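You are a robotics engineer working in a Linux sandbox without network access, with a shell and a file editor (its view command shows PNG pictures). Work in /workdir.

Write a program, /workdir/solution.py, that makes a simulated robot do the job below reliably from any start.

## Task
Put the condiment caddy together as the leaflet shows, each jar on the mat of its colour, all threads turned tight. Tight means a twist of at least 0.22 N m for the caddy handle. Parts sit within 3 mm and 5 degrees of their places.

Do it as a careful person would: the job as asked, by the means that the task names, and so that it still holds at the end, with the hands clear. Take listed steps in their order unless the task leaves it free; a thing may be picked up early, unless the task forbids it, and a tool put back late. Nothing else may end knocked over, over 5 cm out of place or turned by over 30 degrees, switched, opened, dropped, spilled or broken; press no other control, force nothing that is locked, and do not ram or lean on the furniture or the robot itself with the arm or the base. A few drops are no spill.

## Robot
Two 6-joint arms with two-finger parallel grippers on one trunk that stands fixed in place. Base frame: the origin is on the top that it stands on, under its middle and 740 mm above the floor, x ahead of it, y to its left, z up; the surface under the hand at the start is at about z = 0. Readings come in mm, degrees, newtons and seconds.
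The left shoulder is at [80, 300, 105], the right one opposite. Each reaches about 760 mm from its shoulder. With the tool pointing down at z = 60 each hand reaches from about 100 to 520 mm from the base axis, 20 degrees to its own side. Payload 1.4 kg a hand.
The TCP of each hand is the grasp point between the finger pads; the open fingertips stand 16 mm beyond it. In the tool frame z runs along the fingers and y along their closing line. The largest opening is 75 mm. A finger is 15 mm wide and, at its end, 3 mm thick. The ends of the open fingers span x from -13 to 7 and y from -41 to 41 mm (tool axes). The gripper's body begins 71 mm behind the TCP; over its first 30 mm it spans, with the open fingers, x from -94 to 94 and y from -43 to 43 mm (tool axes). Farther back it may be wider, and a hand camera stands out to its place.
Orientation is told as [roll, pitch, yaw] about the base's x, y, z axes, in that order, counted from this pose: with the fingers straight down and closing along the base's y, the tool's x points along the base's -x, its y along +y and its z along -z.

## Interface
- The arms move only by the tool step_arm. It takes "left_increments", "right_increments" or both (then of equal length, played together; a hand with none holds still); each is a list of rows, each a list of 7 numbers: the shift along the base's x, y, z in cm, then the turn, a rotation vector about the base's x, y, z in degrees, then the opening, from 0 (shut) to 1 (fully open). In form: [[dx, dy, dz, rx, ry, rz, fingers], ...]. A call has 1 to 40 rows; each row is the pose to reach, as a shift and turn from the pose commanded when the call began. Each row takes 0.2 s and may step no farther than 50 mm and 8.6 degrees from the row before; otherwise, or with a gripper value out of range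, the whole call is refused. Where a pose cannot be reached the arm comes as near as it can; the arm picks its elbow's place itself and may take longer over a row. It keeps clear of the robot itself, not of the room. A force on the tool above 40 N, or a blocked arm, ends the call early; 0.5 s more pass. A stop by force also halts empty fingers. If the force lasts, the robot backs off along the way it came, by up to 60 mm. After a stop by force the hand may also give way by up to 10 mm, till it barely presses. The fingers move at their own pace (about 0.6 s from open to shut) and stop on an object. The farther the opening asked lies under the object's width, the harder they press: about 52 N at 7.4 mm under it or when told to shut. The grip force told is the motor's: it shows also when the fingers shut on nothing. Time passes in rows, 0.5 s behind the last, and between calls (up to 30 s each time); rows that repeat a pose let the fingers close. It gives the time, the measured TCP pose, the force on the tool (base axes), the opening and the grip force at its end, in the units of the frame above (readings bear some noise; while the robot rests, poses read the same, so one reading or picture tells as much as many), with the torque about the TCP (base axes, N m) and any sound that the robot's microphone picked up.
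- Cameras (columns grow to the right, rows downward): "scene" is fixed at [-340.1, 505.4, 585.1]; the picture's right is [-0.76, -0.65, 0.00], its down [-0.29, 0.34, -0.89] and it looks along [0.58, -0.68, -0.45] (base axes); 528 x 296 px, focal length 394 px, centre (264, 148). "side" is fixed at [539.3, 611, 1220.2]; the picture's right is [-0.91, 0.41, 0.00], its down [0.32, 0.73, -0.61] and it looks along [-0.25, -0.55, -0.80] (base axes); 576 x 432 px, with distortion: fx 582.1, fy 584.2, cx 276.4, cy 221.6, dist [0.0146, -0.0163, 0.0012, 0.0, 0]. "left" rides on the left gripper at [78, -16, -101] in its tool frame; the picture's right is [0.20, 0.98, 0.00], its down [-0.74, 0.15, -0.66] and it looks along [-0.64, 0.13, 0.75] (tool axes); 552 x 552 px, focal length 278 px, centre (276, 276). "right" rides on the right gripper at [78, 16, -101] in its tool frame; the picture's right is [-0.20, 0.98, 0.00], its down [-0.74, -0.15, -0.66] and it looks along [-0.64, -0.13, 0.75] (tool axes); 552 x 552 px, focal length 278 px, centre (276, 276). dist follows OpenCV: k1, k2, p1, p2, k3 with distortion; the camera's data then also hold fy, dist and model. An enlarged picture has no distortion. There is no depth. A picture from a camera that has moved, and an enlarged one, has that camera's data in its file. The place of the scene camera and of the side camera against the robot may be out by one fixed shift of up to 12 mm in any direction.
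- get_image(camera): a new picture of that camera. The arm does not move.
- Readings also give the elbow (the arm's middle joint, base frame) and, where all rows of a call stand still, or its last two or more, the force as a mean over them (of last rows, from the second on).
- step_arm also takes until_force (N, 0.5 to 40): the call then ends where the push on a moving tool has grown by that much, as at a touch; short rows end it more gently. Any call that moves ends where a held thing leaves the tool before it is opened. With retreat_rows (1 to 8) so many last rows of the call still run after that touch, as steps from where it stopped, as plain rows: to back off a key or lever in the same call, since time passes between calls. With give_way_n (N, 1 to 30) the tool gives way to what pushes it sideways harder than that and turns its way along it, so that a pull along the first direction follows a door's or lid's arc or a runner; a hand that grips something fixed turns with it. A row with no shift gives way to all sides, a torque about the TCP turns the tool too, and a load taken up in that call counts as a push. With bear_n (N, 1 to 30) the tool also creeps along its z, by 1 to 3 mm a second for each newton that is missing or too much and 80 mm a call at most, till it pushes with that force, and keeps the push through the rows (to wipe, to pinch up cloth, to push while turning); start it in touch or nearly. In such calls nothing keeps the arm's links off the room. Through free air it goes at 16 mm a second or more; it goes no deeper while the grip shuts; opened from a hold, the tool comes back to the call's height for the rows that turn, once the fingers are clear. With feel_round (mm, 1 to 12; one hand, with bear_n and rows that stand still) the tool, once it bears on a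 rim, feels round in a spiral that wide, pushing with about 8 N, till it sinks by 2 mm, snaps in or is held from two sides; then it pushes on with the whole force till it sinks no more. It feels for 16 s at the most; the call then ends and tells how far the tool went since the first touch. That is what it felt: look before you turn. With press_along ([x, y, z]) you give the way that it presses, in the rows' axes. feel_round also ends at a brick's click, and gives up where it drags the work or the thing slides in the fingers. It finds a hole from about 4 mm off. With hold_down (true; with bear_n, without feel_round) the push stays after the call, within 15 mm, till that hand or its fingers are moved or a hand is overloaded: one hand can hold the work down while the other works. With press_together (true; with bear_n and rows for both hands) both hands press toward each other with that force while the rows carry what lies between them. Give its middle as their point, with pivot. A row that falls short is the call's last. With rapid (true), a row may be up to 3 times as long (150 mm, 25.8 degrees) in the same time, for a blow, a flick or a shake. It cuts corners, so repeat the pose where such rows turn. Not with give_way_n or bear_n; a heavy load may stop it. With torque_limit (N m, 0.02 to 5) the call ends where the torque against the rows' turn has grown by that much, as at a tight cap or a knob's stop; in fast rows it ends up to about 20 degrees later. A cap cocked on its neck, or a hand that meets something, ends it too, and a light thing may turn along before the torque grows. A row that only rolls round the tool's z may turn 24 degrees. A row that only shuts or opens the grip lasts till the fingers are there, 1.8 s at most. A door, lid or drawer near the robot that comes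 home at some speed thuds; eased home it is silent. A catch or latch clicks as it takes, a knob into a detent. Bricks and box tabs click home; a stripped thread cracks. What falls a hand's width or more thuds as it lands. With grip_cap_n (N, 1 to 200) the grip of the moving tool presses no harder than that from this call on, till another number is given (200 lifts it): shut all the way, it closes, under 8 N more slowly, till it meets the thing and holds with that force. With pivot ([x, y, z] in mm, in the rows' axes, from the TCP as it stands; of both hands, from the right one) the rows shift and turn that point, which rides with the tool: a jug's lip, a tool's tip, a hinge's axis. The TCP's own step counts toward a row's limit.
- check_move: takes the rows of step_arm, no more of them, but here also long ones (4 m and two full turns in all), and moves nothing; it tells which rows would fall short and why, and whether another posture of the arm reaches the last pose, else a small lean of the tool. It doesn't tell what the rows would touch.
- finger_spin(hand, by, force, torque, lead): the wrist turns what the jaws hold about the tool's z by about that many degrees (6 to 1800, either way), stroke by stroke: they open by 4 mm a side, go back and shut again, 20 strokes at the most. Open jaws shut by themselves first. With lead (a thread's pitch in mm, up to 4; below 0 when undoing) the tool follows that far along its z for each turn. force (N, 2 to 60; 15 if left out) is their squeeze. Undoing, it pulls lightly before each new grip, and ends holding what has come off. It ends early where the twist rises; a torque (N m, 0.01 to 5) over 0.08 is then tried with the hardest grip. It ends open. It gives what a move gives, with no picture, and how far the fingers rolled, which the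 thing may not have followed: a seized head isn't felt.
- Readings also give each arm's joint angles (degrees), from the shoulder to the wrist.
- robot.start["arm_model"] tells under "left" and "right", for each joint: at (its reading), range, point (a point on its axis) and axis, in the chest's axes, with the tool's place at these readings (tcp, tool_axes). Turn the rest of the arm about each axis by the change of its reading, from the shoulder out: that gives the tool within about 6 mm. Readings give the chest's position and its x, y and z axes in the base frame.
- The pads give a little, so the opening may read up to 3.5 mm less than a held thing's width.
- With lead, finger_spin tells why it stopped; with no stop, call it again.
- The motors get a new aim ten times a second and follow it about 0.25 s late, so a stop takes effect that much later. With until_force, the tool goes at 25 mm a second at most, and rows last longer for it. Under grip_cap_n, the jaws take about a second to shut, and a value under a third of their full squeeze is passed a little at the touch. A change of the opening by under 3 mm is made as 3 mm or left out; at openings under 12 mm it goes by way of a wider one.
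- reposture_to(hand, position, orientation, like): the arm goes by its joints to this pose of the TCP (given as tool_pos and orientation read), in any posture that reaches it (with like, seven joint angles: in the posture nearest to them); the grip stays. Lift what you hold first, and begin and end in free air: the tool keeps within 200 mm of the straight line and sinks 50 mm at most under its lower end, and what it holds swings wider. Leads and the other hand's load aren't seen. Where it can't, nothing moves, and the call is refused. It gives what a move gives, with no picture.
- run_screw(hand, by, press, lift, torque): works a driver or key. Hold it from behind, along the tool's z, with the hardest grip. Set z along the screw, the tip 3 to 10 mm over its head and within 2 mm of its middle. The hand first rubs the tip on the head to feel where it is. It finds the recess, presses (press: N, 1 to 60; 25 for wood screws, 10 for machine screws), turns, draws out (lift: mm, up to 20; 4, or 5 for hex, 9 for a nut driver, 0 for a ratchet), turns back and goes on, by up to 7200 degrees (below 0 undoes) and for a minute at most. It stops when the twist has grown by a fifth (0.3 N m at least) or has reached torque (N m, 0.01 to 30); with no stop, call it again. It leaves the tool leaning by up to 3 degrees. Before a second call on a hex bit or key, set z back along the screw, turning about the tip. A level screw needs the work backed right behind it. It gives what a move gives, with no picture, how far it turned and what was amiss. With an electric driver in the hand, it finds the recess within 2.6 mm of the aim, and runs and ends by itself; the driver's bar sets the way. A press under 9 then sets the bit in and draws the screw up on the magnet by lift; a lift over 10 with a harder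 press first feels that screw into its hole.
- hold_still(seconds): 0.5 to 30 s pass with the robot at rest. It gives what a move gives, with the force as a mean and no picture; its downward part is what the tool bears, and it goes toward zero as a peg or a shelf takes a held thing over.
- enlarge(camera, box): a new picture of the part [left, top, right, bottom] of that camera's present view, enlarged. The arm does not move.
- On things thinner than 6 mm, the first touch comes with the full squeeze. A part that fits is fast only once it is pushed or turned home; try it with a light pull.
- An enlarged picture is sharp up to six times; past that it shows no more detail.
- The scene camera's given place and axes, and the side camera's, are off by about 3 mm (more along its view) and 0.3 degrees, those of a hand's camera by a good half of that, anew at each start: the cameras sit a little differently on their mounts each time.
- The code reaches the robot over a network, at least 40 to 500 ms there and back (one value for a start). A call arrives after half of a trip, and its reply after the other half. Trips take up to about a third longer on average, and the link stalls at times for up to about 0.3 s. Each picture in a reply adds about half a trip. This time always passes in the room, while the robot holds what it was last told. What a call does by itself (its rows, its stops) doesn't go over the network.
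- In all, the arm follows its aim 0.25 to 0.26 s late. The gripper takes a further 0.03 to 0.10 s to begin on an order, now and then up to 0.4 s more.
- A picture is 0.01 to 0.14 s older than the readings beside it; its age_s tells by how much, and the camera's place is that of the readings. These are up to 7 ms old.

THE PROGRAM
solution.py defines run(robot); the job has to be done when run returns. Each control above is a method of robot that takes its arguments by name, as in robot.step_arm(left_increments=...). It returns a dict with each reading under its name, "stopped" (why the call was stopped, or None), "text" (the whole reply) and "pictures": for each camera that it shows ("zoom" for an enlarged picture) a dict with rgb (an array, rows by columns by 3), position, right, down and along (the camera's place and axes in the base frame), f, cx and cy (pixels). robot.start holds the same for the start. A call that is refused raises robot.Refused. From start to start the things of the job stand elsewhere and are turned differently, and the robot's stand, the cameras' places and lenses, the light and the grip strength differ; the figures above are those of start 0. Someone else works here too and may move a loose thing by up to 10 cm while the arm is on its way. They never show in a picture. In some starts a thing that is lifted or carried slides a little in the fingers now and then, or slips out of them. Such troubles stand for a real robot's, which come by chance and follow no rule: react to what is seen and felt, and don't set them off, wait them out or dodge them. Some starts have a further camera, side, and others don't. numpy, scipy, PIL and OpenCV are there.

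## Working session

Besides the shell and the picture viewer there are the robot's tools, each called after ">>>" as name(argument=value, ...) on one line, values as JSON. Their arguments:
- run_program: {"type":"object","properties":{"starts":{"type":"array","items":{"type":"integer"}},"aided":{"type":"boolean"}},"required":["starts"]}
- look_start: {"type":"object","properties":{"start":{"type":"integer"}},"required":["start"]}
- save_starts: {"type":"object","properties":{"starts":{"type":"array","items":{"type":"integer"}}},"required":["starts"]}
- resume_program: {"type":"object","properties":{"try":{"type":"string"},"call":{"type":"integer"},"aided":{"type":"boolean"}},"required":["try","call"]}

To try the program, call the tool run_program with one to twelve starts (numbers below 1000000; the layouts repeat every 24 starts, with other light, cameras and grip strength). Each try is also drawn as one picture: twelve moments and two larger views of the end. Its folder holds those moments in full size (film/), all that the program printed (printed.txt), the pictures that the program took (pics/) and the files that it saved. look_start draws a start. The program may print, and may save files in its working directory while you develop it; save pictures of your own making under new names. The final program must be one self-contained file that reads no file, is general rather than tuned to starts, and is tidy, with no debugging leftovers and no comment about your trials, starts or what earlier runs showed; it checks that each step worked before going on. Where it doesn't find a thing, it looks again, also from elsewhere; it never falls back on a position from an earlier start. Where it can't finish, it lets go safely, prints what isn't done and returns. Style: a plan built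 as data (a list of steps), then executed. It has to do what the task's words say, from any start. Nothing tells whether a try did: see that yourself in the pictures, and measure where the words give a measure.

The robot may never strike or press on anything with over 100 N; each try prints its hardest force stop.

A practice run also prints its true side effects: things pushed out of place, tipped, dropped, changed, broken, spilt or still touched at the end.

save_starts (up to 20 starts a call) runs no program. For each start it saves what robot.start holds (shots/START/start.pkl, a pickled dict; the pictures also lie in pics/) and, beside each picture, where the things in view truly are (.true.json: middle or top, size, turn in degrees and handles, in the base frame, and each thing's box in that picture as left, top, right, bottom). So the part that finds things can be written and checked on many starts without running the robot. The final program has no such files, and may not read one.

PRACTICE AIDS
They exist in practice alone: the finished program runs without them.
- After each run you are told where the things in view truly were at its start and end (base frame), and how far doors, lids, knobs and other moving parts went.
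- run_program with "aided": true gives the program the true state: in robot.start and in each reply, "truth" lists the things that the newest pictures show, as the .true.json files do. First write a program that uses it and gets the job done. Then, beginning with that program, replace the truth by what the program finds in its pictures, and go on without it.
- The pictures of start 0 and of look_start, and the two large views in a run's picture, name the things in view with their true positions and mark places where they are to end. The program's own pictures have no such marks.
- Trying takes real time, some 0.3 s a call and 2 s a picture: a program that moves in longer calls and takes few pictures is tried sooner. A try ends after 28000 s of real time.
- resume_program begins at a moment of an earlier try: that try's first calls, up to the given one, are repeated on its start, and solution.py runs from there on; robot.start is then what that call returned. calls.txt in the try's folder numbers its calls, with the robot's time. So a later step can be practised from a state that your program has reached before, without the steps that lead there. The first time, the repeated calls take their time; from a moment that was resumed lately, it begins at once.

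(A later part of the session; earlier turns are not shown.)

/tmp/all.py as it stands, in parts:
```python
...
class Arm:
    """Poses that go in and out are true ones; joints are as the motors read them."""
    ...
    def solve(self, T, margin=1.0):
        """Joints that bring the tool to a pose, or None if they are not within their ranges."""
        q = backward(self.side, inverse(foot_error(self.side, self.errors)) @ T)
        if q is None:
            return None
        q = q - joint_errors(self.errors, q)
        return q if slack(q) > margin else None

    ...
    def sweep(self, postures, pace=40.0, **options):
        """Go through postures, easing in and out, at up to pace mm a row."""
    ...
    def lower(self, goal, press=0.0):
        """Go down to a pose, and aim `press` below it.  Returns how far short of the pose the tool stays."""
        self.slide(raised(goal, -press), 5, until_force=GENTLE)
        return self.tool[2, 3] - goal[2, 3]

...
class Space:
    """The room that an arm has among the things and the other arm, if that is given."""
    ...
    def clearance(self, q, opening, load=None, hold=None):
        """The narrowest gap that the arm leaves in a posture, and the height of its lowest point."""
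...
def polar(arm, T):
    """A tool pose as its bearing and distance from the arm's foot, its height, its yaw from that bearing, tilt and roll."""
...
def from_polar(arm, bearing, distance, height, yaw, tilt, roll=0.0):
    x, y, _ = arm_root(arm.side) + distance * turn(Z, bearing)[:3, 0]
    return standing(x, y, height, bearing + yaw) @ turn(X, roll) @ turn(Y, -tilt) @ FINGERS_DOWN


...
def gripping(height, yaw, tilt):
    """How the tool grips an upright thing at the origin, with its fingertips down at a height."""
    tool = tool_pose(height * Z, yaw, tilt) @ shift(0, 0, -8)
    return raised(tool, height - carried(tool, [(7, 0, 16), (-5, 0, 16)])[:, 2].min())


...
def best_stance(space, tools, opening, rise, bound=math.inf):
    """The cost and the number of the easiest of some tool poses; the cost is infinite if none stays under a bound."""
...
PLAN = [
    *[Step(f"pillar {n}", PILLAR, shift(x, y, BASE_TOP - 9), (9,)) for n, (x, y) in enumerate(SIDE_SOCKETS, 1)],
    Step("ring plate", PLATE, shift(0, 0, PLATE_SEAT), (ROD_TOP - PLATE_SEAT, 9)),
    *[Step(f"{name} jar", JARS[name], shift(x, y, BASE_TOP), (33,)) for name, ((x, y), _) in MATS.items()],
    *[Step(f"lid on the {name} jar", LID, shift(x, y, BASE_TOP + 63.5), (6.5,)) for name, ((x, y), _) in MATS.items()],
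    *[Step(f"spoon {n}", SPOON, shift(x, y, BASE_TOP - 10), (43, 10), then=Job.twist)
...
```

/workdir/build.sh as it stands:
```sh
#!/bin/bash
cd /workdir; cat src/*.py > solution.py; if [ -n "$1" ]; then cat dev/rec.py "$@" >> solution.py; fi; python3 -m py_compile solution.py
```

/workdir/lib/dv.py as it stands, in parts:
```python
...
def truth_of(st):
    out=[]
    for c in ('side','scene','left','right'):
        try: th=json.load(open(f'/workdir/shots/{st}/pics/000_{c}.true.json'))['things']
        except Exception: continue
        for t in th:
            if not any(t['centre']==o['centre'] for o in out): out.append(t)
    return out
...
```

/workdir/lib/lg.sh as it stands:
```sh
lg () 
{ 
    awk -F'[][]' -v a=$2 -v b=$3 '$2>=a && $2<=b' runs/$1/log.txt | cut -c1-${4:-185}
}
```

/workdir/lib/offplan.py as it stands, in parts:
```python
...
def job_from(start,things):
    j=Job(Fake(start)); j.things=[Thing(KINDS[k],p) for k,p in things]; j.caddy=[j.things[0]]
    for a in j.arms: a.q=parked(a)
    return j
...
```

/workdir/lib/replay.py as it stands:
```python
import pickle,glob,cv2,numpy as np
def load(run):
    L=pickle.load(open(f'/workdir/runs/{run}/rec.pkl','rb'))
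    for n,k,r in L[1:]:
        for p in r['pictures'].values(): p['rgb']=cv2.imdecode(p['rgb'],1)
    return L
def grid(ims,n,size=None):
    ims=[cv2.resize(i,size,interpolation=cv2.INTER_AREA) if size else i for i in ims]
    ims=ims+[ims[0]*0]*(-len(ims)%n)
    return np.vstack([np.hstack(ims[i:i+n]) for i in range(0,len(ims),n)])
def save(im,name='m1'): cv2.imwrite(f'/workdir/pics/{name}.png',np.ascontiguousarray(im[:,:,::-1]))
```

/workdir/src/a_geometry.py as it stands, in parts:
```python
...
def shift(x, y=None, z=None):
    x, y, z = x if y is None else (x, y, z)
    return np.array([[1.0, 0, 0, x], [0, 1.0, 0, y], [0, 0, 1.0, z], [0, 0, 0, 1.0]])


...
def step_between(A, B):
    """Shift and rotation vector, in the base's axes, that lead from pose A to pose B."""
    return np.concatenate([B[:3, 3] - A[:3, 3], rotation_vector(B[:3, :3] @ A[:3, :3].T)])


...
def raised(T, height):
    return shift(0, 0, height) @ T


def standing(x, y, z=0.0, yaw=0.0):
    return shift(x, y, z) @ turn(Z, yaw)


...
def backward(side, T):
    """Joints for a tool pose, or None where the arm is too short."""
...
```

```bash
cd /workdir && cat lib/offplan.py; . lib/lg.sh; grep -E "CARRY|SNAP spoon|CRANK" runs/022_start9/log.txt | cut -c1-150; for s in 0 1 2 3 5 7; do echo "= $s"; grep -E "CARRY (spoon|handle)|CRANK" runs/022_start$s/log.txt | cut -c1-150; done; python3 - <<'E'
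import sys; sys.path.insert(0,'lib')
from dv import *
for s in range(12):
    b=[t for t in truth_of(s) if t['name']=='caddy base'][0]; print(s,b['centre'],b['yaw'])
E
```

```text
import sys; sys.path.insert(0,'/workdir/lib')
from dv import *
def job_from(start,things):
    j=Job(Fake(start)); j.things=[Thing(KINDS[k],p) for k,p in things]; j.caddy=[j.things[0]]
    for a in j.arms: a.q=parked(a)
    return j
def dry(j,steps=None,routes=True):
    tot=time.time()
    for step in steps or PLAN:
        for n in range(4):
            seat=Seat(j.caddy[0],step.seat,step.rims,ROUND if step.kind is SPOON else step.kind.spin); t=time.time()
            try: c=j.choose(step,seat)
            except Trouble as e: print('  !!',step.text,e); break
            a=c.arm; tk=c.take@inverse(c.hold); pt=c.seat.pose@inverse(c.hold); t1=time.time()-t; t=time.time(); note=''
            if routes:
                try:
                    j.other(a).q=parked(j.other(a)); a.opening=a.width=c.thing.kind.width+13
                    q=a.solve_leaning(raised(tk,58)); route(Space(a,j.other(a),j.things),q); a.q=a.solve(raised(tk,28)); a.load=c.thing; a.hold=c.hold; a.opening=a.width=c.thing.kind.width
                    q=a.solve_leaning(raised(pt,c.seat.rims[0]+24)); route(Space(a,j.other(a),j.others(c.thing)),q)
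                except Trouble as e: note='!! '+str(e)
                a.load=None; q=a.solve_leaning(raised(pt,60)); a.q=q if q is not None else a.solve_leaning(raised(pt,38))
            home=c.seat.support is j.caddy[0]
            print('  ',step.text[:16].ljust(16),a.name[0],'%.1f'%c.cost,polar(a,tk)[[1,3,4]].round(),polar(a,pt)[[1,3,4]].round(),'' if home else f'spot {c.seat.pose[:2,3].round()}','%.1fs %.1fs'%(t1,time.time()-t),note,flush=True)
            c.thing.pose=c.seat.pose
            if home: j.caddy.append(c.thing); break
    print('  total %.0fs'%(time.time()-tot))
[97] CARRY pillar 1 l 5.0 [246.  60.] [303.  37.  10.   0.] [266.   3.  10.   0.] 
[116] CARRY pillar 2 l 5.8 [ 209. -206.] [524.  -1.  20.  -0.] [169.  31.  20.  -0.] 
[133] CARRY pillar 3 r 5.4 [462. -28.] [483. -19.  20.   0.] [470.  -7.  20.   0.] 
[161] CARRY pillar 4 l 6.6 [316. -46.] [429.  54.  20.   0.] [119.  44.  20.   0.] 
[180] CARRY ring plate l 3.8 [523. 472.] [492.  22.  11.   0.] [190. -20.  10.  -0.] 
[200] CARRY green jar l 1.5 [181.  55.] [273.   4.   0.  -0.] [134.   2.  -0.  -0.] 
[219] CARRY brown jar l 1.7 [320. 418.] [286.   6.  -0.   0.] [220.  -5.  -0.   0.] 
[237] CARRY red jar l 2.4 [316.  44.] [362. -45.   0.  -0.] [180.   0.  -0.  -0.] 
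[255] CARRY white jar l 2.4 [463. 164.] [424.   4.  10.  -0.] [249.   0.   9.  -0.] 
[273] CARRY lid on the green jar l 1.5 [269. 531.] [312.  -3.  -0.  -0.] [134.   2.  -0.   0.] 
[291] CARRY lid on the brown jar l 1.5 [ 82. 563.] [264.   5.  -0.   0.] [221.  -5.  -1.   0.] 
[313] CARRY lid on the red jar l 3.3 [ 109. -168.] [469.  24.  10.   0.] [179.  -0.  10.  -0.] 
[325] CARRY lid on the red jar l 3.7 [ 111. -166.] [466.  -6.  20.   0.] [178.  30.  20.   0.] 
[338] CARRY lid on the red jar l 4.2 [ 111. -166.] [468. -36.  10.   0.] [179. -30.  10.  -0.] 
[357] CARRY lid on the white jar r 6.2 [ 255. -329.] [194. -22.  30.  -0.] [520.  -4.  30.   0.] 
[377] SNAP spoon 1 t=808
[377] CARRY spoon 1 l 6.7 [405. -24.] [471.  43.  17.  -2.] [252.  15.  20.   1.] 
[397] CRANK -120 90
[401] SNAP spoon 2 t=858
[401] CARRY spoon 2 r 10.1 [403. -66.] [413. -34.  30.  -1.] [506.   2.  30.   1.] 
[425] CRANK -60 55
[429] SNAP spoon 3 t=908
= 0
[431] CARRY spoon 1 r 5.7 [ 403. -419.] [363.  19.  10.   0.] [355.  12.  11.  -0.] 
[446] CRANK -120 100
[450] CARRY spoon 2 r 6.8 [ 404. -504.] [398.  30.  10.  -0.] [343.  -6.  11.   0.] 
[465] CRANK -110 115
[469] CARRY spoon 3 r 2.3 [ 403. -460.] [379.  25.   9.   1.] [207.  -2.  10.  -0.] 
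[485] CRANK -115 115
[489] CARRY spoon 4 r 3.1 [ 404. -546.] [421.  35.  20.  -0.] [181.   2.  20.   0.] 
[505] CRANK -105 100
[513] CARRY handle r 10.6 [ 214. -474.] [334.  -1. -15.  12.] [386.  -1.  71.   0.] spot [270.  30.]
[531] CARRY handle r 3.1 [271.  32.] [389.   3.  30.   0.] [255.  -7.  30.  -0.] 
[546] CRANK -65 80
= 1
[336] CARRY spoon 1 r 7.1 [ 404. -220.] [351. -13.  20.  -0.] [424.  37.  21.  -0.] 
[351] CRANK -115 45
[359] CARRY spoon 2 r 9.2 [ 403. -346.] [341.   7.  30.  -1.] [506.  -6.  30.   1.] 
[375] CRANK -50 60
[383] CARRY spoon 3 r 6.3 [ 403. -305.] [342.   1.  10.  -0.] [279. -12.  10.   1.] 
[399] CRANK -100 120
[407] CARRY spoon 4 r 2.8 [ 403. -263.] [343.  -6.  19.  -0.] [395. -36.  20.   1.] 
[423] CRANK -60 120
[435] CARRY handle r 9.6 [ 177. -358.] [198.  36. -20.  -0.] [404.   2.  66.  -0.] spot [180.  90.]
[454] CARRY handle r 3.1 [181.  92.] [406.   2.  30.  -0.] [390.  -7.  30.   1.] 
[470] CRANK -60 70
= 2
[358] CARRY spoon 1 l 9.1 [403. -20.] [465.  43.  31.   1.] [403. -11.  30.   0.] 
[374] CRANK -70 90
[378] CARRY spoon 2 r 7.0 [ 405. -146.] [373. -25.  21.  -0.] [407.  -5.  20.   0.] 
[395] CRANK -85 95
[399] CARRY spoon 3 l 11.3 [404. -62.] [494.  47.  31.   0.] [339.  11.  30.   0.] 
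[417] CRANK -105 70
[420] CARRY spoon 4 r 7.1 [ 405. -103.] [390. -30.  42.  -0.] [559.   3.  40.   0.] 
[437] CRANK -45 10
[442] CARRY handle l 8.7 [ 65. 191.] [212.   4. -25. -12.] [373.  -0.  62.   0.] spot [180. -60.]
[460] CARRY handle l 3.0 [181. -63.] [378.  -4.  30.  -0.] [289.  -1.  30.   0.] 
[474] CRANK -70 70
= 3
[352] CARRY spoon 1 r 7.2 [ 404. -347.] [345.   8.  20.  -0.] [409.  18.  20.   0.] 
[368] CRANK -105 70
[376] CARRY spoon 2 r 7.3 [ 403. -303.] [341.   0.  19.   0.] [448.  -6.  20.   0.] 
[399] CRANK -70 85
[407] CARRY spoon 3 r 6.1 [ 402. -262.] [346.  -7.  -1.   0.] [249. -11.   0.   0.] 
[423] CRANK -110 120
[427] CARRY spoon 4 r 2.0 [ 403. -219.] [352. -13.   9.   0.] [307.  -8.  10.   0.] 
[443] CRANK -105 120
[451] CARRY handle r 8.7 [ 307. -209.] [181.  48.  45.   0.] [175. -88. -42.  -0.] spot [ 150. -150.]
[469] CARRY handle l 3.0 [ 145. -150.] [454.   4.  30.   0.] [335.   6.  30.   0.] 
[487] CRANK -85 70
= 5
[449] CARRY spoon 1 r 7.4 [ 408. -438.] [374.  41.   9.  -0.] [332.  -2.  10.   0.] 
[461] CARRY spoon 1 r 9.2 [ 429. -504.] [421.  49.  20.   1.] [331. -33.  20.   0.] 
[477] CARRY spoon 1 r 7.6 [ 423. -477.] [401.  45.  20.  -1.] [332. -63.  20.  -0.] 
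[493] CRANK -40 120
[497] CARRY spoon 2 r 3.5 [ 402. -425.] [374.  40.  17.   7.] [174.  -6.  20.   0.] 
[509] CARRY spoon 2 r 7.2 [ 403. -426.] [376.  41.  18.   8.] [174.  24.  20.   0.] 
[521] CARRY spoon 2 r 10.1 [ 404. -428.] [376.  41.  18.   7.] [175.  55.  20.   1.] 
[533] CARRY spoon 2 r 11.2 [ 442. -551.] [468.  52.  35.   6.] [173.  40.  40.   1.] 
[542] CARRY spoon 2 r 10.5 [ 429. -513.] [435.  48.  25.   4.] [174. -52.  29.  -0.] 
[559] CRANK -40 120
[609] CARRY spoon 2 r 12.2 [ 410. -439.] [374.  41.  10.  -1.] [175. -36.   9.  -0.] 
= 7
[367] CARRY spoon 1 r 4.7 [ 403. -421.] [361.  19.  10.  -1.] [320. -11.  10.   0.] 
[416] CRANK -105 120
[420] CARRY spoon 2 r 7.9 [ 404. -463.] [378.  25.  20.   0.] [156.  39.  20.   0.] 
[436] CRANK -120 50
[440] CARRY spoon 3 r 7.7 [ 403. -504.] [391.  30.  14.  -0.] [349.   7.  10.   0.] 
0 [318.0, -266.0, 42.0] 1.0
1 [370.0, -55.0, 42.0] 76.0
2 [315.0, 155.0, 42.0] -90.0
3 [221.0, 4.0, 42.0] 79.0
4 [339.0, -117.0, 42.0] -84.0
5 [301.0, -276.0, 42.0] -87.0
6 [330.0, 273.0, 42.0] -82.0
7 [294.0, -223.0, 42.0] -85.0
8 [315.0, -115.0, 42.0] -2.0
9 [234.0, 221.0, 42.0] 1.0
10 [342.0, -190.0, 42.0] -86.0
11 [249.0, -273.0, 42.0] 84.0
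```

```bash
cd /workdir && cat > lib/reachmap.py <<'E'
import sys; sys.path.insert(0,'/workdir/lib')
from offplan import *
st=pickle.load(open('/workdir/shots/0/start.pkl','rb'))
def built(B,upto):
    return [('base',B)]+[(s.kind.name,B@s.seat) for s in PLAN[:upto]]
def ranges(ok,ys):
    out=[];s=None
    for y,o in zip(list(ys)+[None],list(ok)+[0]):
        if o and s is None: s=y
        if not o and s is not None: out.append(f'{s}..{p}'); s=None
        p=y
    return ','.join(out) or '-'
if __name__=='__main__':
  for B,ks in ((standing(234,221,0,1),(15,16)),(standing(220,290,0,12),(15,16)),(standing(220,230,0,-12),(15,)),(standing(380,0,0,10),(13,14))):
    for k in ks:
        j=job_from(st,built(B,13)); step=PLAN[k]; P=B@step.seat; print(B[:2,3],step.text,P[:2,3].round())
        for a in j.arms:
            sp=Space(a,None,j.things); b=polar(a,P)[0]
            if polar(a,P)[1]>620: continue
            for tilt in (-30,-20,-10,0,10,20,30,40,50,60):
                ys=range(-180,180,10); full=[];low=[]
                for y in ys:
                    T=shift(P[:3,3])@gripping(88,b+y,tilt)
                    full.append(best_stance(sp,[T],35,51)[0]<99); q=a.solve(T,3); low.append(q is not None and sp.clearance(q,40)[0]>3)
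                if any(low): print('   ',a.name[0],'r%d'%polar(a,P)[1],tilt,'put',ranges(full,ys),'| turn',ranges(low,ys))
E
timeout 500 python3 lib/reachmap.py
```

```text
[234. 221.] spoon 3 [151. 302.]
    l r90 0 put - | turn -60..60
    l r90 10 put - | turn -60..60
    l r90 20 put - | turn -50..-50
    r r608 50 put -10..20 | turn 0..10
    r r608 60 put 0..10 | turn 0..10
[234. 221.] spoon 4 [153. 138.]
    l r187 -30 put -150..-120,120..130,150..150 | turn -140..-80,90..120
    l r187 -20 put -140..-120,120..140 | turn -140..-60,60..140
    l r187 -10 put -130..-130,130..130 | turn -130..130
    l r187 0 put -50..50 | turn -120..120
    l r187 10 put -70..70 | turn -110..110
    l r187 20 put -70..70 | turn -100..100
    l r187 30 put -60..70 | turn -90..90
    l r187 40 put -60..-30,20..60 | turn -70..-30,20..80
    l r187 50 put -40..-30,30..50 | turn 40..70
    l r187 60 put 40..50 | turn 40..60
    r r447 -30 put -120..-110,110..120 | turn -120..-100,110..120
    r r447 -20 put -120..-120,120..120 | turn -120..-100,100..120
    r r447 -10 put - | turn -120..-110,110..120
    r r447 10 put - | turn -30..30
    r r447 20 put -40..40 | turn -70..70
    r r447 30 put -60..60 | turn -70..70
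    r r447 40 put -60..60 | turn -70..70
    r r447 50 put -70..-50,-10..70 | turn -70..-50,-10..70
    r r447 60 put -60..-50,-10..70 | turn -50..-50,-10..70
[220. 290.] spoon 3 [123. 353.]
    l r82 0 put - | turn -40..40
    l r82 10 put - | turn -50..50
[220. 290.] spoon 4 [157. 193.]
    l r144 -30 put - | turn -130..-90,90..120
    l r144 -20 put - | turn -130..-60,70..130
    l r144 -10 put - | turn -140..140
    l r144 0 put - | turn -130..130
    l r144 10 put -50..50 | turn -100..100
    l r144 20 put -50..50 | turn -80..90
    l r144 30 put -50..-10,10..50 | turn -70..-20,20..70
    l r144 40 put -40..-40,40..40 | turn -60..-40,40..60
    l r144 50 put - | turn -40..-40,40..40
    r r502 -30 put -120..-120,120..120 | turn -120..-110,110..120
    r r502 -20 put - | turn -120..-120,120..120
    r r502 20 put - | turn -20..20
    r r502 30 put -30..30 | turn -60..60
    r r502 40 put -50..50 | turn -60..60
    r r502 50 put -60..60 | turn -70..70
    r r502 60 put -60..60 | turn -70..70
[220. 230.] spoon 3 [157. 327.]
    l r100 0 put - | turn -70..70
    l r100 10 put - | turn -70..70
    l r100 20 put -20..20 | turn -60..-30,30..60
[380.   0.] spoon 1 [447.  95.]
    l r437 -30 put -120..-110,110..120 | turn -120..-100,100..120
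    l r437 -20 put -120..-120,120..120 | turn -120..-100,100..120
    l r437 -10 put - | turn -120..-100,100..120
    l r437 0 put - | turn -120..-120,120..120
    l r437 10 put - | turn -60..60
    l r437 20 put -50..50 | turn -70..70
    l r437 30 put -60..60 | turn -80..80
    l r437 40 put -70..70 | turn -80..80
    l r437 50 put -70..40,60..70 | turn -70..30,70..70
    l r437 60 put -70..20 | turn -70..20
    r r552 30 put - | turn -10..10
    r r552 40 put -30..30 | turn -40..40
    r r552 50 put -50..-30,0..30 | turn -60..-30,0..10,30..30,60..60
    r r552 60 put -60..-40 | turn -60..-40
[380.   0.] spoon 2 [475. -67.]
    l r553 30 put - | turn -10..10
    l r553 40 put -30..30 | turn -40..40
    l r553 50 put -50..-40,-10..20,40..50 | turn -50..-40,-10..10,50..50
    l r553 60 put -50..-50,50..50 | turn -60..-50,50..60
    r r476 -30 put -120..-120,120..120 | turn -120..-110,110..120
    r r476 -20 put - | turn -120..-110,110..120
    r r476 -10 put - | turn -120..-120,120..120
    r r476 20 put - | turn -50..50
    r r476 30 put -50..50 | turn -70..70
    r r476 40 put -60..60 | turn -70..70
    r r476 50 put -60..-40,-10..60 | turn -70..-50,-10..70
    r r476 60 put 0..70 | turn 0..70
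```

```bash
cd /workdir && cat > /tmp/t.py <<'E'
import sys; sys.path.insert(0,'/workdir/lib')
from reachmap import *
for B in (standing(234,221,0,1),standing(220,290,0,12)):
  j=job_from(st,built(B,13)); P=B@PLAN[15].seat; a=j.arms[0]; a.errors=np.zeros(20); sp=Space(a,None,j.things); b=polar(a,P)[0]
  for tilt in (0,5,10,15,20,25,30):
    for y in (0,30,60):
      T=shift(P[:3,3])@gripping(88,b+y,tilt); s=f'{tilt} {y}'
      for h in (0,46,51,67,81):
        q=backward(1,raised(T,h)); s+=f' | {q[1:5].round().astype(int).tolist()} {sp.clearance(q,35)[0]:.0f}'
      print(s)
E
python3 /tmp/t.py; python3 - <<'E'
import pickle
s=pickle.load(open('/workdir/shots/0/start.pkl','rb'))
print([(j['range']) for j in s['arm_model']['left']['joints']] if 'joints' in s['arm_model']['left'] else s['arm_model']['left'])
E
```

```text
0 0 | [-31, 129, 82, 0] 12 | [-29, 118, 92, 0] 26 | [-29, 116, 93, 0] 26 | [-28, 112, 96, 0] 27 | [-27, 108, 99, 0] 28
0 30 | [-32, 130, 82, 0] 9 | [-30, 118, 92, 0] 25 | [-30, 117, 93, 0] 25 | [-29, 112, 96, 0] 27 | [-27, 108, 99, 0] 28
0 60 | [-35, 131, 84, 0] 9 | [-33, 119, 93, 0] 20 | [-32, 118, 94, 0] 20 | [-31, 113, 98, 0] 24 | [-30, 109, 100, 0] 25
5 0 | [-36, 130, 81, 0] 12 | [-34, 119, 90, 0] 21 | [-33, 117, 91, 0] 22 | [-32, 113, 94, 0] 23 | [-31, 109, 97, 0] 24
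5 30 | [-37, 131, 82, -2] 9 | [-34, 119, 91, -2] 21 | [-34, 118, 92, -2] 21 | [-32, 113, 95, -2] 23 | [-31, 109, 97, -2] 24
5 60 | [-38, 131, 84, -4] 9 | [-36, 119, 93, -4] 19 | [-35, 118, 94, -4] 20 | [-34, 114, 97, -4] 21 | [-33, 110, 99, -4] 23
10 0 | [-41, 132, 80, 0] 11 | [-38, 120, 88, 0] 16 | [-38, 119, 89, 0] 17 | [-36, 114, 92, 0] 18 | [-35, 110, 95, 0] 20
10 30 | [-41, 132, 81, -4] 10 | [-38, 120, 89, -4] 16 | [-38, 118, 90, -4] 17 | [-36, 114, 93, -4] 18 | [-35, 110, 96, -4] 20
10 60 | [-42, 132, 84, -8] 9 | [-38, 120, 92, -8] 16 | [-38, 118, 93, -8] 17 | [-36, 114, 96, -8] 18 | [-35, 110, 99, -8] 20
15 0 | [-47, 133, 78, 0] 5 | [-43, 121, 87, 0] 10 | [-42, 120, 87, 0] 11 | [-41, 115, 90, 0] 13 | [-39, 111, 93, 0] 15
15 30 | [-46, 133, 80, -8] 6 | [-42, 121, 88, -8] 11 | [-42, 120, 89, -8] 12 | [-40, 115, 92, -8] 14 | [-38, 111, 94, -8] 16
15 60 | [-44, 132, 84, -13] 9 | [-40, 120, 93, -13] 14 | [-40, 119, 94, -13] 14 | [-38, 114, 97, -13] 16 | [-37, 110, 99, -13] 18
20 0 | [-52, 135, 77, 0] -3 | [-47, 123, 85, 0] 4 | [-47, 121, 86, 0] 5 | [-45, 117, 88, 0] 7 | [-43, 113, 91, 0] 9
20 30 | [-50, 134, 80, -12] -0 | [-46, 122, 88, -12] 6 | [-45, 121, 88, -12] 7 | [-43, 116, 91, -12] 9 | [-42, 112, 93, -12] 12
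20 60 | [-45, 133, 86, -19] 7 | [-41, 121, 94, -19] 12 | [-41, 119, 95, -19] 13 | [-39, 115, 98, -19] 15 | [-38, 111, 100, -19] 17
25 0 | [-58, 136, 76, 0] -11 | [-52, 124, 83, 0] -4 | [-52, 123, 84, 0] -3 | [-50, 118, 86, 0] 1 | [-48, 114, 88, 0] 3
25 30 | [-54, 135, 80, -18] -6 | [-49, 123, 88, -18] 2 | [-48, 122, 88, -18] 2 | [-46, 117, 91, -18] 5 | [-45, 113, 93, -18] 8
25 60 | [-45, 133, 89, -25] 6 | [-42, 121, 97, -25] 12 | [-41, 120, 98, -25] 12 | [-40, 115, 101, -25] 14 | [-38, 111, 103, -25] 16
30 0 | [-63, 138, 75, 0] -5 | [-57, 126, 81, 0] -11 | [-56, 124, 82, 0] -10 | [-54, 120, 84, 0] -7 | [-52, 116, 86, 0] -4
30 30 | [-56, 136, 83, -25] -10 | [-51, 124, 89, -25] -2 | [-50, 123, 90, -25] -1 | [-48, 118, 93, -25] 2 | [-47, 114, 95, -25] 5
30 60 | [-44, 133, 92, -30] 4 | [-41, 122, 101, -30] 13 | [-40, 120, 102, -30] 14 | [-39, 116, 104, -30] 16 | [-37, 112, 107, -30] 17
0 0 | [-33, 130, 83, 0] 9 | [-31, 118, 93, 0] 24 | [-31, 117, 94, 0] 25 | [-29, 113, 97, 0] 26 | [-28, 109, 100, 0] 27
0 30 | [-34, 130, 84, 0] 9 | [-32, 119, 93, 0] 19 | [-31, 117, 94, 0] 20 | [-30, 113, 97, 0] 25 | [-29, 109, 100, 0] 26
0 60 | [-37, 131, 85, 0] 7 | [-34, 120, 94, 0] 14 | [-34, 118, 95, 0] 16 | [-33, 114, 99, 0] 22 | [-31, 110, 101, 0] 24
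5 0 | [-38, 131, 82, 0] 9 | [-35, 119, 91, 0] 19 | [-35, 118, 92, 0] 20 | [-34, 114, 95, 0] 21 | [-32, 110, 98, 0] 23
5 30 | [-39, 131, 83, -2] 9 | [-36, 120, 92, -2] 19 | [-35, 118, 93, -2] 19 | [-34, 114, 96, -2] 21 | [-33, 110, 98, -2] 22
5 60 | [-40, 132, 85, -4] 5 | [-37, 120, 94, -4] 14 | [-37, 119, 95, -4] 16 | [-35, 114, 98, -4] 19 | [-34, 110, 100, -4] 21
10 0 | [-43, 132, 81, 0] 9 | [-40, 120, 89, 0] 14 | [-39, 119, 90, 0] 15 | [-38, 115, 93, 0] 16 | [-36, 111, 96, 0] 18
10 30 | [-43, 132, 82, -4] 9 | [-40, 120, 91, -4] 14 | [-39, 119, 91, -4] 15 | [-38, 115, 94, -4] 16 | [-36, 111, 97, -4] 18
10 60 | [-44, 132, 85, -8] 4 | [-40, 120, 94, -8] 14 | [-40, 119, 95, -8] 14 | [-38, 114, 97, -8] 16 | [-37, 110, 100, -8] 18
15 0 | [-49, 134, 80, 0] 2 | [-44, 122, 88, 0] 8 | [-44, 120, 89, 0] 9 | [-42, 116, 91, 0] 11 | [-41, 112, 94, 0] 13
15 30 | [-48, 133, 82, -8] 3 | [-44, 121, 90, -8] 9 | [-43, 120, 90, -8] 10 | [-42, 115, 93, -8] 12 | [-40, 111, 96, -8] 14
15 60 | [-46, 133, 86, -13] 3 | [-42, 121, 94, -13] 11 | [-42, 119, 95, -13] 12 | [-40, 115, 98, -13] 14 | [-38, 111, 100, -13] 16
20 0 | [-54, 135, 79, 0] -6 | [-49, 123, 86, 0] 1 | [-49, 121, 87, 0] 2 | [-47, 117, 90, 0] 5 | [-45, 113, 92, 0] 7
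20 30 | [-52, 134, 82, -12] -3 | [-47, 122, 89, -12] 4 | [-47, 121, 90, -12] 5 | [-45, 116, 93, -12] 7 | [-43, 112, 95, -12] 10
20 60 | [-47, 133, 88, -19] 1 | [-43, 121, 96, -19] 10 | [-43, 120, 97, -19] 11 | [-41, 115, 99, -19] 13 | [-39, 111, 102, -19] 15
25 0 | [-59, 136, 78, 0] -8 | [-54, 124, 85, 0] -6 | [-53, 123, 85, 0] -5 | [-51, 118, 88, 0] -2 | [-49, 114, 90, 0] 1
25 30 | [-55, 135, 83, -18] -8 | [-50, 123, 90, -18] -0 | [-50, 122, 90, -18] 0 | [-48, 117, 93, -18] 3 | [-46, 113, 95, -18] 6
25 60 | [-47, 133, 91, -25] 0 | [-43, 121, 99, -25] 10 | [-42, 120, 100, -25] 11 | [-41, 115, 103, -25] 13 | [-39, 111, 105, -25] 15
30 0 | [-65, 138, 78, 0] -3 | [-59, 126, 83, 0] -9 | [-58, 124, 84, 0] -10 | [-56, 120, 86, 0] -9 | [-54, 116, 88, 0] -6
30 30 | [-57, 136, 86, -26] -11 | [-52, 124, 93, -26] -3 | [-51, 123, 93, -26] -2 | [-49, 118, 96, -26] 1 | [-47, 114, 98, -26] 4
30 60 | [-45, 134, 95, -30] -1 | [-42, 122, 103, -30] 12 | [-41, 120, 104, -30] 13 | [-39, 116, 107, -30] 15 | [-38, 112, 110, -30] 16
{'at': [0.43, 24.98, 0.0, 75.98, 80.61, 89.82, 0.41], 'range': [[-148.0, 173.0], [-88.0, 118.0], [0.0, 0.0], [2.0, 175.0], [-88.0, 88.0], [2.0, 178.0], [-118.0, 118.0]], 'point': [[60.0, 300.0, -40.9], [80.0, 299.8, 0.0], [80.0, 299.8, 0.0], [191.5, 299.0, 239.3], [443.4, 297.1, 251.6], [480.9, 296.8, 176.6], [440.4, 297.0, 142.4]], 'axis': [[0.0, 0.0, -1.0], [0.0075, 1.0, 0.0], [0.0, 0.0, 0.0], [0.0075, 1.0, 0.0], [0.0075, 1.0, 0.0], [0.9996, -0.0075, -0.0275], [0.0275, 0.0029, 0.9996]], 'slides': [False, False, False, False, False, False, False], 'tcp': [392.8, 296.7, 12.6], 'tool_axes': [[-0.9996, 0.0003, 0.0275], [0.0002, 1.0, -0.0029], [-0.0275, -0.0029, -0.9996]]}
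```

```bash
cd /workdir && cat > dev/t5.py <<'E'
def run(robot):
    arm=Arm(robot,'left'); arm.errors=np.zeros(20); arm.opening=35
    arm.sweep([backward(1,from_polar(arm,0,200,160,0,20))])
    seen=set()
    for r in (70,80,90,105,120):
        for yaw in (0,30,60):
            s=f'r{r} y{yaw}'
            for z in (108,160,185):
                s+=f' | z{z} '
                for tilt in (0,10,15,20,25,30,40):
                    T=from_polar(arm,0,r,z,yaw,tilt); q=backward(1,T)
                    if q[3]>88: s+='j'; continue
                    t=robot.check_move(left_increments=[[*(step_between(arm.reading,T)*[.1,.1,.1,1,1,1]).tolist(),35/75]])['text']
                    key=''.join(c for c in t if not c.isdigit())
                    if key not in seen: seen.add(key); print('>>',r,yaw,z,tilt,q.round(),t[:330])
                    s+='X' if 'short' in t.lower() and 'no row' not in t.lower() else '.'
            print(s)
E
./build.sh dev/t5.py
```

```text
(no output)
```

>>> run_program(starts=[9])

```text
start 9: the program ran to its end; ended at 53 s after 160 calls; force stops 0; side effects: none; picture: runs/024_start9/film.png
truly, at the start (base frame, mm): caddy base middle [234.0, 221.0, 42.0], turned 1.0 degrees; ring plate middle [522.0, 470.0, 12.0], turned 177.0 degrees; brass pillar middle [313.0, -45.0, 22.0], turned -169.0 degrees; condiment spoon middle [404.0, -20.0, 69.0], turned -90.0 degrees; chilli flake jar middle [315.0, 45.0, 35.0], turned 87.0 degrees; jar lid middle [107.0, -163.0, 15.0], turned 177.0 degrees; brass pillar middle [246.0, 62.0, 22.0], turned 166.0 degrees; condiment spoon middle [404.0, -62.0, 69.0], turned -90.0 degrees; sugar jar middle [464.0, 164.0, 35.0], turned 99.0 degrees; jar lid middle [270.0, 531.0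, 15.0], turned 176.0 degrees; brass pillar middle [206.0, -201.0, 22.0], turned -23.0 degrees; condiment spoon middle [404.0, -104.0, 69.0], turned -90.0 degrees; fish sauce jar middle [321.0, 419.0, 35.0], turned 70.0 degrees; jar lid middle [84.0, 565.0, 15.0], turned -16.0 degrees; brass pillar middle [467.0, -26.0, 22.0], turned 71.0 degrees; condiment spoon middle [404.0, -146.0, 69.0], turned -90.0 degrees
truly, at the end (base frame, mm): caddy base middle [234.0, 221.0, 42.0], turned 1.0 degrees; ring plate middle [522.0, 470.0, 12.0], turned 177.0 degrees; brass pillar middle [313.0, -45.0, 22.0], turned -169.0 degrees; chilli flake jar middle [315.0, 45.0, 35.0], turned 87.0 degrees; jar lid middle [107.0, -163.0, 15.0], turned 177.0 degrees; brass pillar middle [246.0, 62.0, 22.0], turned 166.0 degrees; condiment spoon middle [404.0, -62.0, 69.0], turned -90.0 degrees; sugar jar middle [464.0, 164.0, 35.0], turned 99.0 degrees; jar lid middle [270.0, 531.0, 15.0], turned 176.0 degrees; brass pillar middle [206.0, -201.0, 22.0], turned -23.0 degrees; condiment spoon middle [404.0, -104.0, 69.0], turned -90.0 degrees; fish sauce jar middle [321.0, 419.0, 35.0], turned 70.0 degrees; jar lid middle [84.0, 565.0, 15.0], turned -16.0 degrees; brass pillar middle [467.0, -26.0, 22.0], turned 71.0 degrees; condiment spoon middle [404.0, -146.0, 69.0], turned -90.0 degrees; chilli vinegar jar middle [180.0, 58.0, 35.0], turned 133.0 degrees
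>> 70 0 108 0 [  0. -36. 133.  83.   0.   0.] left hand would fall short: row 1 (row 1: the arm would meet the robot's body; short by 27.0 mm and 4.0 degrees; no clear posture reaches the last pose from here)
>> 70 0 108 30 [  0. -68. 140.  79.   0.   0.] left hand would fall short: row 1 (row 1: the arm would meet the robot's body; short by 60.0 mm and 4.0 degrees; no clear posture reaches the last pose from here; it does with the tool turned by [18.0, 21.0, 11.0] degrees about the base axes)
>> 70 0 160 20 [  0. -51. 124.  88.   0.   0.] every row is in reach
r70 y0 | z108 XXXXXXj | z160 jjj...j | z185 jjjjj.j
r70 y30 | z108 XXXXXjj | z160 jjjjjjj | z185 jjjjjjj
r70 y60 | z108 XXXjjjj | z160 jjjjjjj | z185 jjjjjjj
>> 80 0 160 40 [  0. -69. 130.  79.   0.   0.] left hand would fall short: row 1 (row 1: the arm would meet the robot's body; short by 6.0 mm and 1.0 degrees; another posture of the arm reaches the last pose)
r80 y0 | z108 XXXXXXX | z160 jj....X | z185 jjjj...
>> 80 30 108 0 [ 11. -35. 133.  82.   0. -19.] left hand would fall short: row 1 (row 1: the arm would meet the robot's body; short by 4.0 mm and 1.0 degrees; no clear posture reaches the last pose from here; it does with the tool turned by [15.0, -4.0, 0.0] degrees about the base axes)
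r80 y30 | z108 XXXX..j | z160 jjjjjjj | z185 jjjjjjj
r80 y60 | z108 XXXXjjj | z160 jjjjjjj | z185 jjjjjjj
r90 y0 | z108 XXXXXXX | z160 j...... | z185 jjj....
r90 y30 | z108 ......j | z160 jj....j | z185 jjjjjjj
>> 90 60 108 15 [ -0. -44. 135.  82. -13. -59.] left hand would fall short: row 1 (row 1: the arm would meet the robot's body; short by 4.0 mm and 2.0 degrees; no clear posture reaches the last pose from here; it does with the tool turned by [-26.0, 15.0, 0.0] degrees about the base axes)
r90 y60 | z108 ..XX.jj | z160 jjjjjjj | z185 jjjjjjj
>> 105 0 108 10 [  0. -38. 133.  75.   0.   0.] left hand would fall short: row 1 (row 1: the arm would meet the robot's body; short by 9.0 mm and 1.0 degrees; no clear posture reaches the last pose from here; it does with the tool turned by [-10.0, 11.0, -2.0] degrees about the base axes)
r105 y0 | z108 .XXXXXX | z160 j...... | z185 jj.....
r105 y30 | z108 ....... | z160 j.....j | z185 jjjj..j
r105 y60 | z108 ......j | z160 jjjjjjj | z185 jjjjjjj
r120 y0 | z108 ..XXXXX | z160 j...... | z185 jj.....
r120 y30 | z108 ....... | z160 j...... | z185 jj.....
r120 y60 | z108 ....... | z160 j...jjj | z185 jjjjjjj
```

```bash
cd /workdir && . lib/lg.sh; lg 022_start2 305 311 170; echo; lg 022_start5 158 165 170 | grep -v "^\[[0-9]*\]     [a-z]* [a-z[]* .*err"; echo;  lg 022_start5 401 407 170; echo; lg 022_start9 313 318 170; echo; lg 022_start9 325 331 170 | tail -8; lg 022_start9 338 347 170 | tail -12
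```

```text
[305]     l 7 rows  at [358.  112.  176.5] miss [-0.5  1.   0.5  0.1 -0.   0. ] F [-2.1  1.1 -1.7] T [-2. -2. -1.] w29.4 
[306]   fit#103 ring plate  q0.77 moved [-0.1  0.4 -0.   0.   0.  -0.2] at [315.  155.3  49.5] err [-0.   0.3  0.8] tilt 0 yaw -0
[306]   fit#104 lid  q0.99 moved [-0.  -0.1  0.1 -0.  -0.  -0. ] at [358.9 110.1  85.6] err [-0.1  0.1  0.6] tilt 0
[306] SNAP lid on the red jar t=632
[306] CARRY lid on the red jar l 4.9 [ 163. -238.] [543.   4.  30.  -0.] [230.  -5.  30.   0.] 
[307]     l 17 rows  at [ 162.5 -234.4   93.8] miss [ 0.2 -0.7  2.1 -0.4  0.  -0.2] F [ 1.4 -7.   1.7] T [4. 0. 0.] w29.4 
[308]   fit#105 lid  q0.96 moved [-0.3 -2.4  0.4 -0.   0.   0. ] at [ 163.  -240.     0.8] err ?
[309]     l 5 rows  at [ 161.5 -235.8   59.7] miss [-0.5  0.3 -2.4  0.1  0.2 -0. ] F [ 0.9 -1.8  1.1] T [ 2.  3. -4.] w29.4 
[310]     l 8 rows {'until_force': 12.0} at [ 162.5 -236.8   39.5] miss [ 0.5 -0.7  5.4 -0.3 -0.1  0.2] F [ 0.8 -6.2  1.1] T [ 5.  5. -2.] w29.4 
[310] TROUBLE the fingers do not get round the lid
[311]     l 5 rows  at [ 161.3 -236.3   76.5] miss [-1.3  0.5 -3.   0.1  0.  -0.2] F [-0.4  3.3 -0.7] T [-4. -3. -3.] w29.4 

[158]     r 2 rows  at [ 220.7 -280.4   37.4] miss [ 0.8  0.7 -0.1  0.2 -0.   0.4] F [1.3 0.3 1.2] T [-3.  2.  0.] w30.9 
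[159]     r 7 rows  at [ 220.3 -280.    96.6] miss [-0.5  0.4 -0.9  0.1 -0.2 -0.1] F [-0.8 -0.8 -0.3] T [ 2. -1. -6.] w30.9 
[160]   fit#29 base  q0.93 moved [-0.2  0.3 -0.1 -0.1  0.1  0.2] at [ 301.3 -277.1   -1. ] err [ 0.3 -1.1 -1.8] tilt 0 yaw -0
[160]   fit#30 pillar  q1.00 moved [ 0.1  0.7 -0.2 -0.  -0.   0. ] at [ 219.7 -280.6   12.3] err [-0.2 -0.6 -0.7] tilt 0
[160] SNAP pillar 4 t=329
[160] CARRY pillar 4 r 12.6 [ 338. -478.] [328.  48.  20.   0.] [257.  -6.  20.   0.] 
[161]     r 14 rows  at [ 335.  -480.1   93. ] miss [-0.2 -1.1  2.8 -0.3 -0.4 -0.1] F [ 0.5 -0.5  0.8] T [ 0.  1. -2.] w30.9 
[162]   fit#31 pillar  q1.00 moved [1.6 1.  0.1 0.  0.  0. ] at [ 339.3 -477.2   -0.2] err [ 2.3 -1.3 -0.2] tilt 0
[163]     r 5 rows  at [ 337.1 -476.9   58.3] miss [ 0.4  1.1 -2.   0.4  0.3  0.2] F [ 0.1 -0.6  0.9] T [1. 4. 2.] w30.9 
[164]     r 8 rows {'until_force': 12.0} at [ 336.9 -477.9   40.8] miss [ 0.2  0.1  8.5  0.  -0.1 -0. ] F [-1.  -1.5  9. ] T [13. -3.  7.] w30.9 
[164] TROUBLE the fingers do not get round the pillar
[165]     r 5 rows  at [ 336.4 -476.5   71.7] miss [-0.5  1.4 -9.1  0.   0.3 -0.1] F [-0.2 -1.1  1.4] T [ 2. -1.  6.] w30.9 

[401]     r 6 rows  at [ 256.2 -236.8  169.5] miss [-2.  -1.  -4.8 -0.2  0.6 -0.1] F [-1.3  0.6 -2.4] T [ 4. -5. -3.] w28.5 
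[402]   fit#117 ring plate  q0.73 moved [ 0.2  0.   0.3 -0.1 -0.   0. ] at [ 300.6 -277.2   49.4] err [-0.4 -0.2  1. ] tilt 0 yaw -0
[402]   fit#118 lid  q0.79 moved [ 0.4  0.5 -0.2 -0.1  0.   0. ] at [ 254.6 -235.6   85.7] err [ 0.6 -0.7  0.6] tilt 0
[402] SNAP lid on the white jar t=738
[402] CARRY lid on the white jar r 6.0 [134. 222.] [524. -37.  30.  -0.] [197.  -5.  30.   1.] 
[403]     r 15 rows  at [131.4 219.2  96.1] miss [ 0.3  0.3  3.6  0.2 -0.1 -0.1] F [1.  3.9 2. ] T [-7.  1.  2.] w28.5 
[404]   fit#119 lid  q0.70 moved [ 7.9  1.7  0.6 -0.  -0.   0. ] at [141.7 223.4   1.7] err [7.7 5.4 1.7] tilt 0
[405]     r 5 rows  at [138.7 220.7  60. ] miss [-0.2  0.1 -3.1 -0.1  0.3  0.1] F [-1.  -0.3  0.2] T [-3. -1. -3.] w28.5 
[406]     r 7 rows {'until_force': 12.0} at [140.5 222.7  40.4] miss [ 1.7  2.1  5.3  0.5 -0.2 -0. ] F [-0.3  2.3  2.2] T [ 0. 10. -1.] w28.5 
[406] TROUBLE the fingers do not get round the lid
[407]     r 5 rows  at [141.  219.3  74.6] miss [ 0.4 -3.4 -5.9 -0.7  0.   0.1] F [ 0.2 -1.8 -0.7] T [3. 3. 2.] w28.5 

[313]   fit#99 ring plate  q0.70 moved [ 0.5  0.3  0.6 -0.  -0.1  0. ] at [233.9 219.7  50.5] err [-0.1 -1.3  1.9] tilt 0 yaw 0
[313]   fit#100 lid  q0.99 moved [ 0.  -0.3  0.1 -0.  -0.  -0. ] at [276.2 264.1  86.7] err [ 0.3 -0.9  1.7] tilt 0
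[313] SNAP lid on the red jar t=646
[313] CARRY lid on the red jar l 3.3 [ 109. -168.] [469.  24.  10.   0.] [179.  -0.  10.  -0.] 
[314]     l 21 rows  at [ 106.1 -168.    90.9] miss [-2.6 -1.6 -0.1 -0.6 -0.3 -0.1] F [ 0.3 -3.9  1.5] T [ 3. -1.  2.] w29.5 
[315]   fit#101 lid  q0.88 moved [ 2.9 -1.3  0.7 -0.  -0.1  0. ] at [ 112.3 -169.     0.7] err [ 5.3 -5.9  0.7] tilt 0
[316]     l 5 rows  at [ 114.3 -167.1   58. ] miss [ 2.7  0.6 -3.7  0.6 -0.2  0.1] F [ 0.2 -3.   1.9] T [ 5. -2.  3.] w29.5 
[317] NOTE None []
[317]     l 7 rows {'until_force': 12.0} at [ 111.9 -167.5   39.8] miss [ 0.3  0.2  6.1 -0.1  0.1 -0. ] F [ 1.2 -7.   1.1] T [ 6. -1. -1.] w29.5 
[317] TROUBLE the fingers do not get round the lid
[318]     l 5 rows  at [ 111.8 -166.8   84.1] miss [-0.   0.7  4.3 -0.3 -0.1 -0. ] F [-0.5  3.5 -1.8] T [-5. -3.  0.] w29.5 

[326]     r 20 rows  at [ 154.2 -574.5  248.2] miss [-0.9  0.5  2.2 -0.3 -0.5 -0.3] F [ 0.8 -0.9  1.8] T [ 4.  0. -1.] w0.0 
[327]     l 27 rows  at [ 112.6 -157.7   90.8] miss [ 1.5  5.5  0.4  0.1 -0.2 -0.2] F [-0.5  0.4  0.4] T [8. 1. 5.] w29.5 
[328]   fit#102 lid  q0.88 moved [-0.8 -4.3  0.6 -0.  -0.  -0. ] at [ 110.3 -170.3   -0.4] err [ 3.3 -7.3 -0.5] tilt 0
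[329]     l 5 rows  at [ 110.1 -167.5   62.3] miss [-0.1  0.   1.4  0.   0.2 -0.2] F [-0.6 -0.2  0.9] T [ 3. -3. -1.] w29.5 
[330] NOTE None []
[330]     l 8 rows {'until_force': 12.0} at [ 109.9 -166.8   44.5] miss [-0.4  0.7 11.6  0.  -0.1 -0.2] F [-0.4 -0.5 -0.7] T [ 1. -1. -2.] w29.5 
[330] TROUBLE the fingers do not get round the lid
[331]     l 5 rows  at [ 109.4 -166.    82.7] miss [-0.5  0.7 -1.7  0.7  0.  -0. ] F [ 0.6  1.  -1.4] T [-1.  4. -2.] w29.5 
[338]     pillar [150.9 218.   15.9] 1 0 err [-1.  -1.   2.9] tilt 0
[338]     pillar [235.  138.5  14.4] 61 0 err [-0.9 -0.6  1.4] tilt 0
[338] CARRY lid on the red jar l 4.2 [ 111. -166.] [468. -36.  10.   0.] [179. -30.  10.  -0.] 
[339]     r 20 rows  at [ 152.1 -578.   245.1] miss [-3.  -3.  -1.  -0.8  0.  -0.8] F [ 0.5 -1.5  2.1] T [4. 0. 1.] w0.0 
[340]     l 33 rows  at [ 106.1 -170.2   92.6] miss [-5.3 -5.5  2.  -0.6  0.2 -0.6] F [0.4 0.  0.8] T [ 3. -2.  1.] w29.5 
[341]   fit#103 lid  q0.87 moved [-1.9 -3.5  0.7 -0.1 -0.   0. ] at [ 109.  -169.5    0.4] err [ 1.9 -6.5  0.3] tilt 0
[342]     l 5 rows  at [ 111.1 -166.9   57.9] miss [ 1.5  1.2 -3.4  0.7  0.   0.2] F [ 0.3 -0.7  1.2] T [ 2.  1. -1.] w29.5 
[343]     l 7 rows {'until_force': 12.0} at [ 110.8 -168.2   34.5] miss [ 1.3 -0.   1.2  0.1 -0.   0.3] F [ 1.5 -7.9  0.3] T [6. 3. 1.] w29.5 
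[344]   fit#104 lid  q0.73 moved [-1.5 -0.5  0.7  0.  -0.  -0. ] at [ 107.5 -170.     1.1] err [ 0.5 -7.   1.1] tilt 0
[345]     l 2 rows  at [ 108.1 -168.5   34.3] miss [ 0.   0.2  0.3 -0.1 -0.1 -0.1] F [ 0.7 -2.1  0.7] T [5. 4. 1.] w29.5 
[346]     l 2 rows  at [ 107.7 -169.5   36.4] miss [-0.4 -1.   2.1 -0.5 -0.2  0.1] F [ 0.9 -1.6  0.2] T [1. 3. 2.] w14.4 
[347]     l 6 rows  at [ 106.7 -168.8   64.3] miss [-1.   0.6 -0.1  0.   0.1 -0.1] F [ 0.3  2.4 -0.5] T [-1. -2.  2.] w14.4 
```

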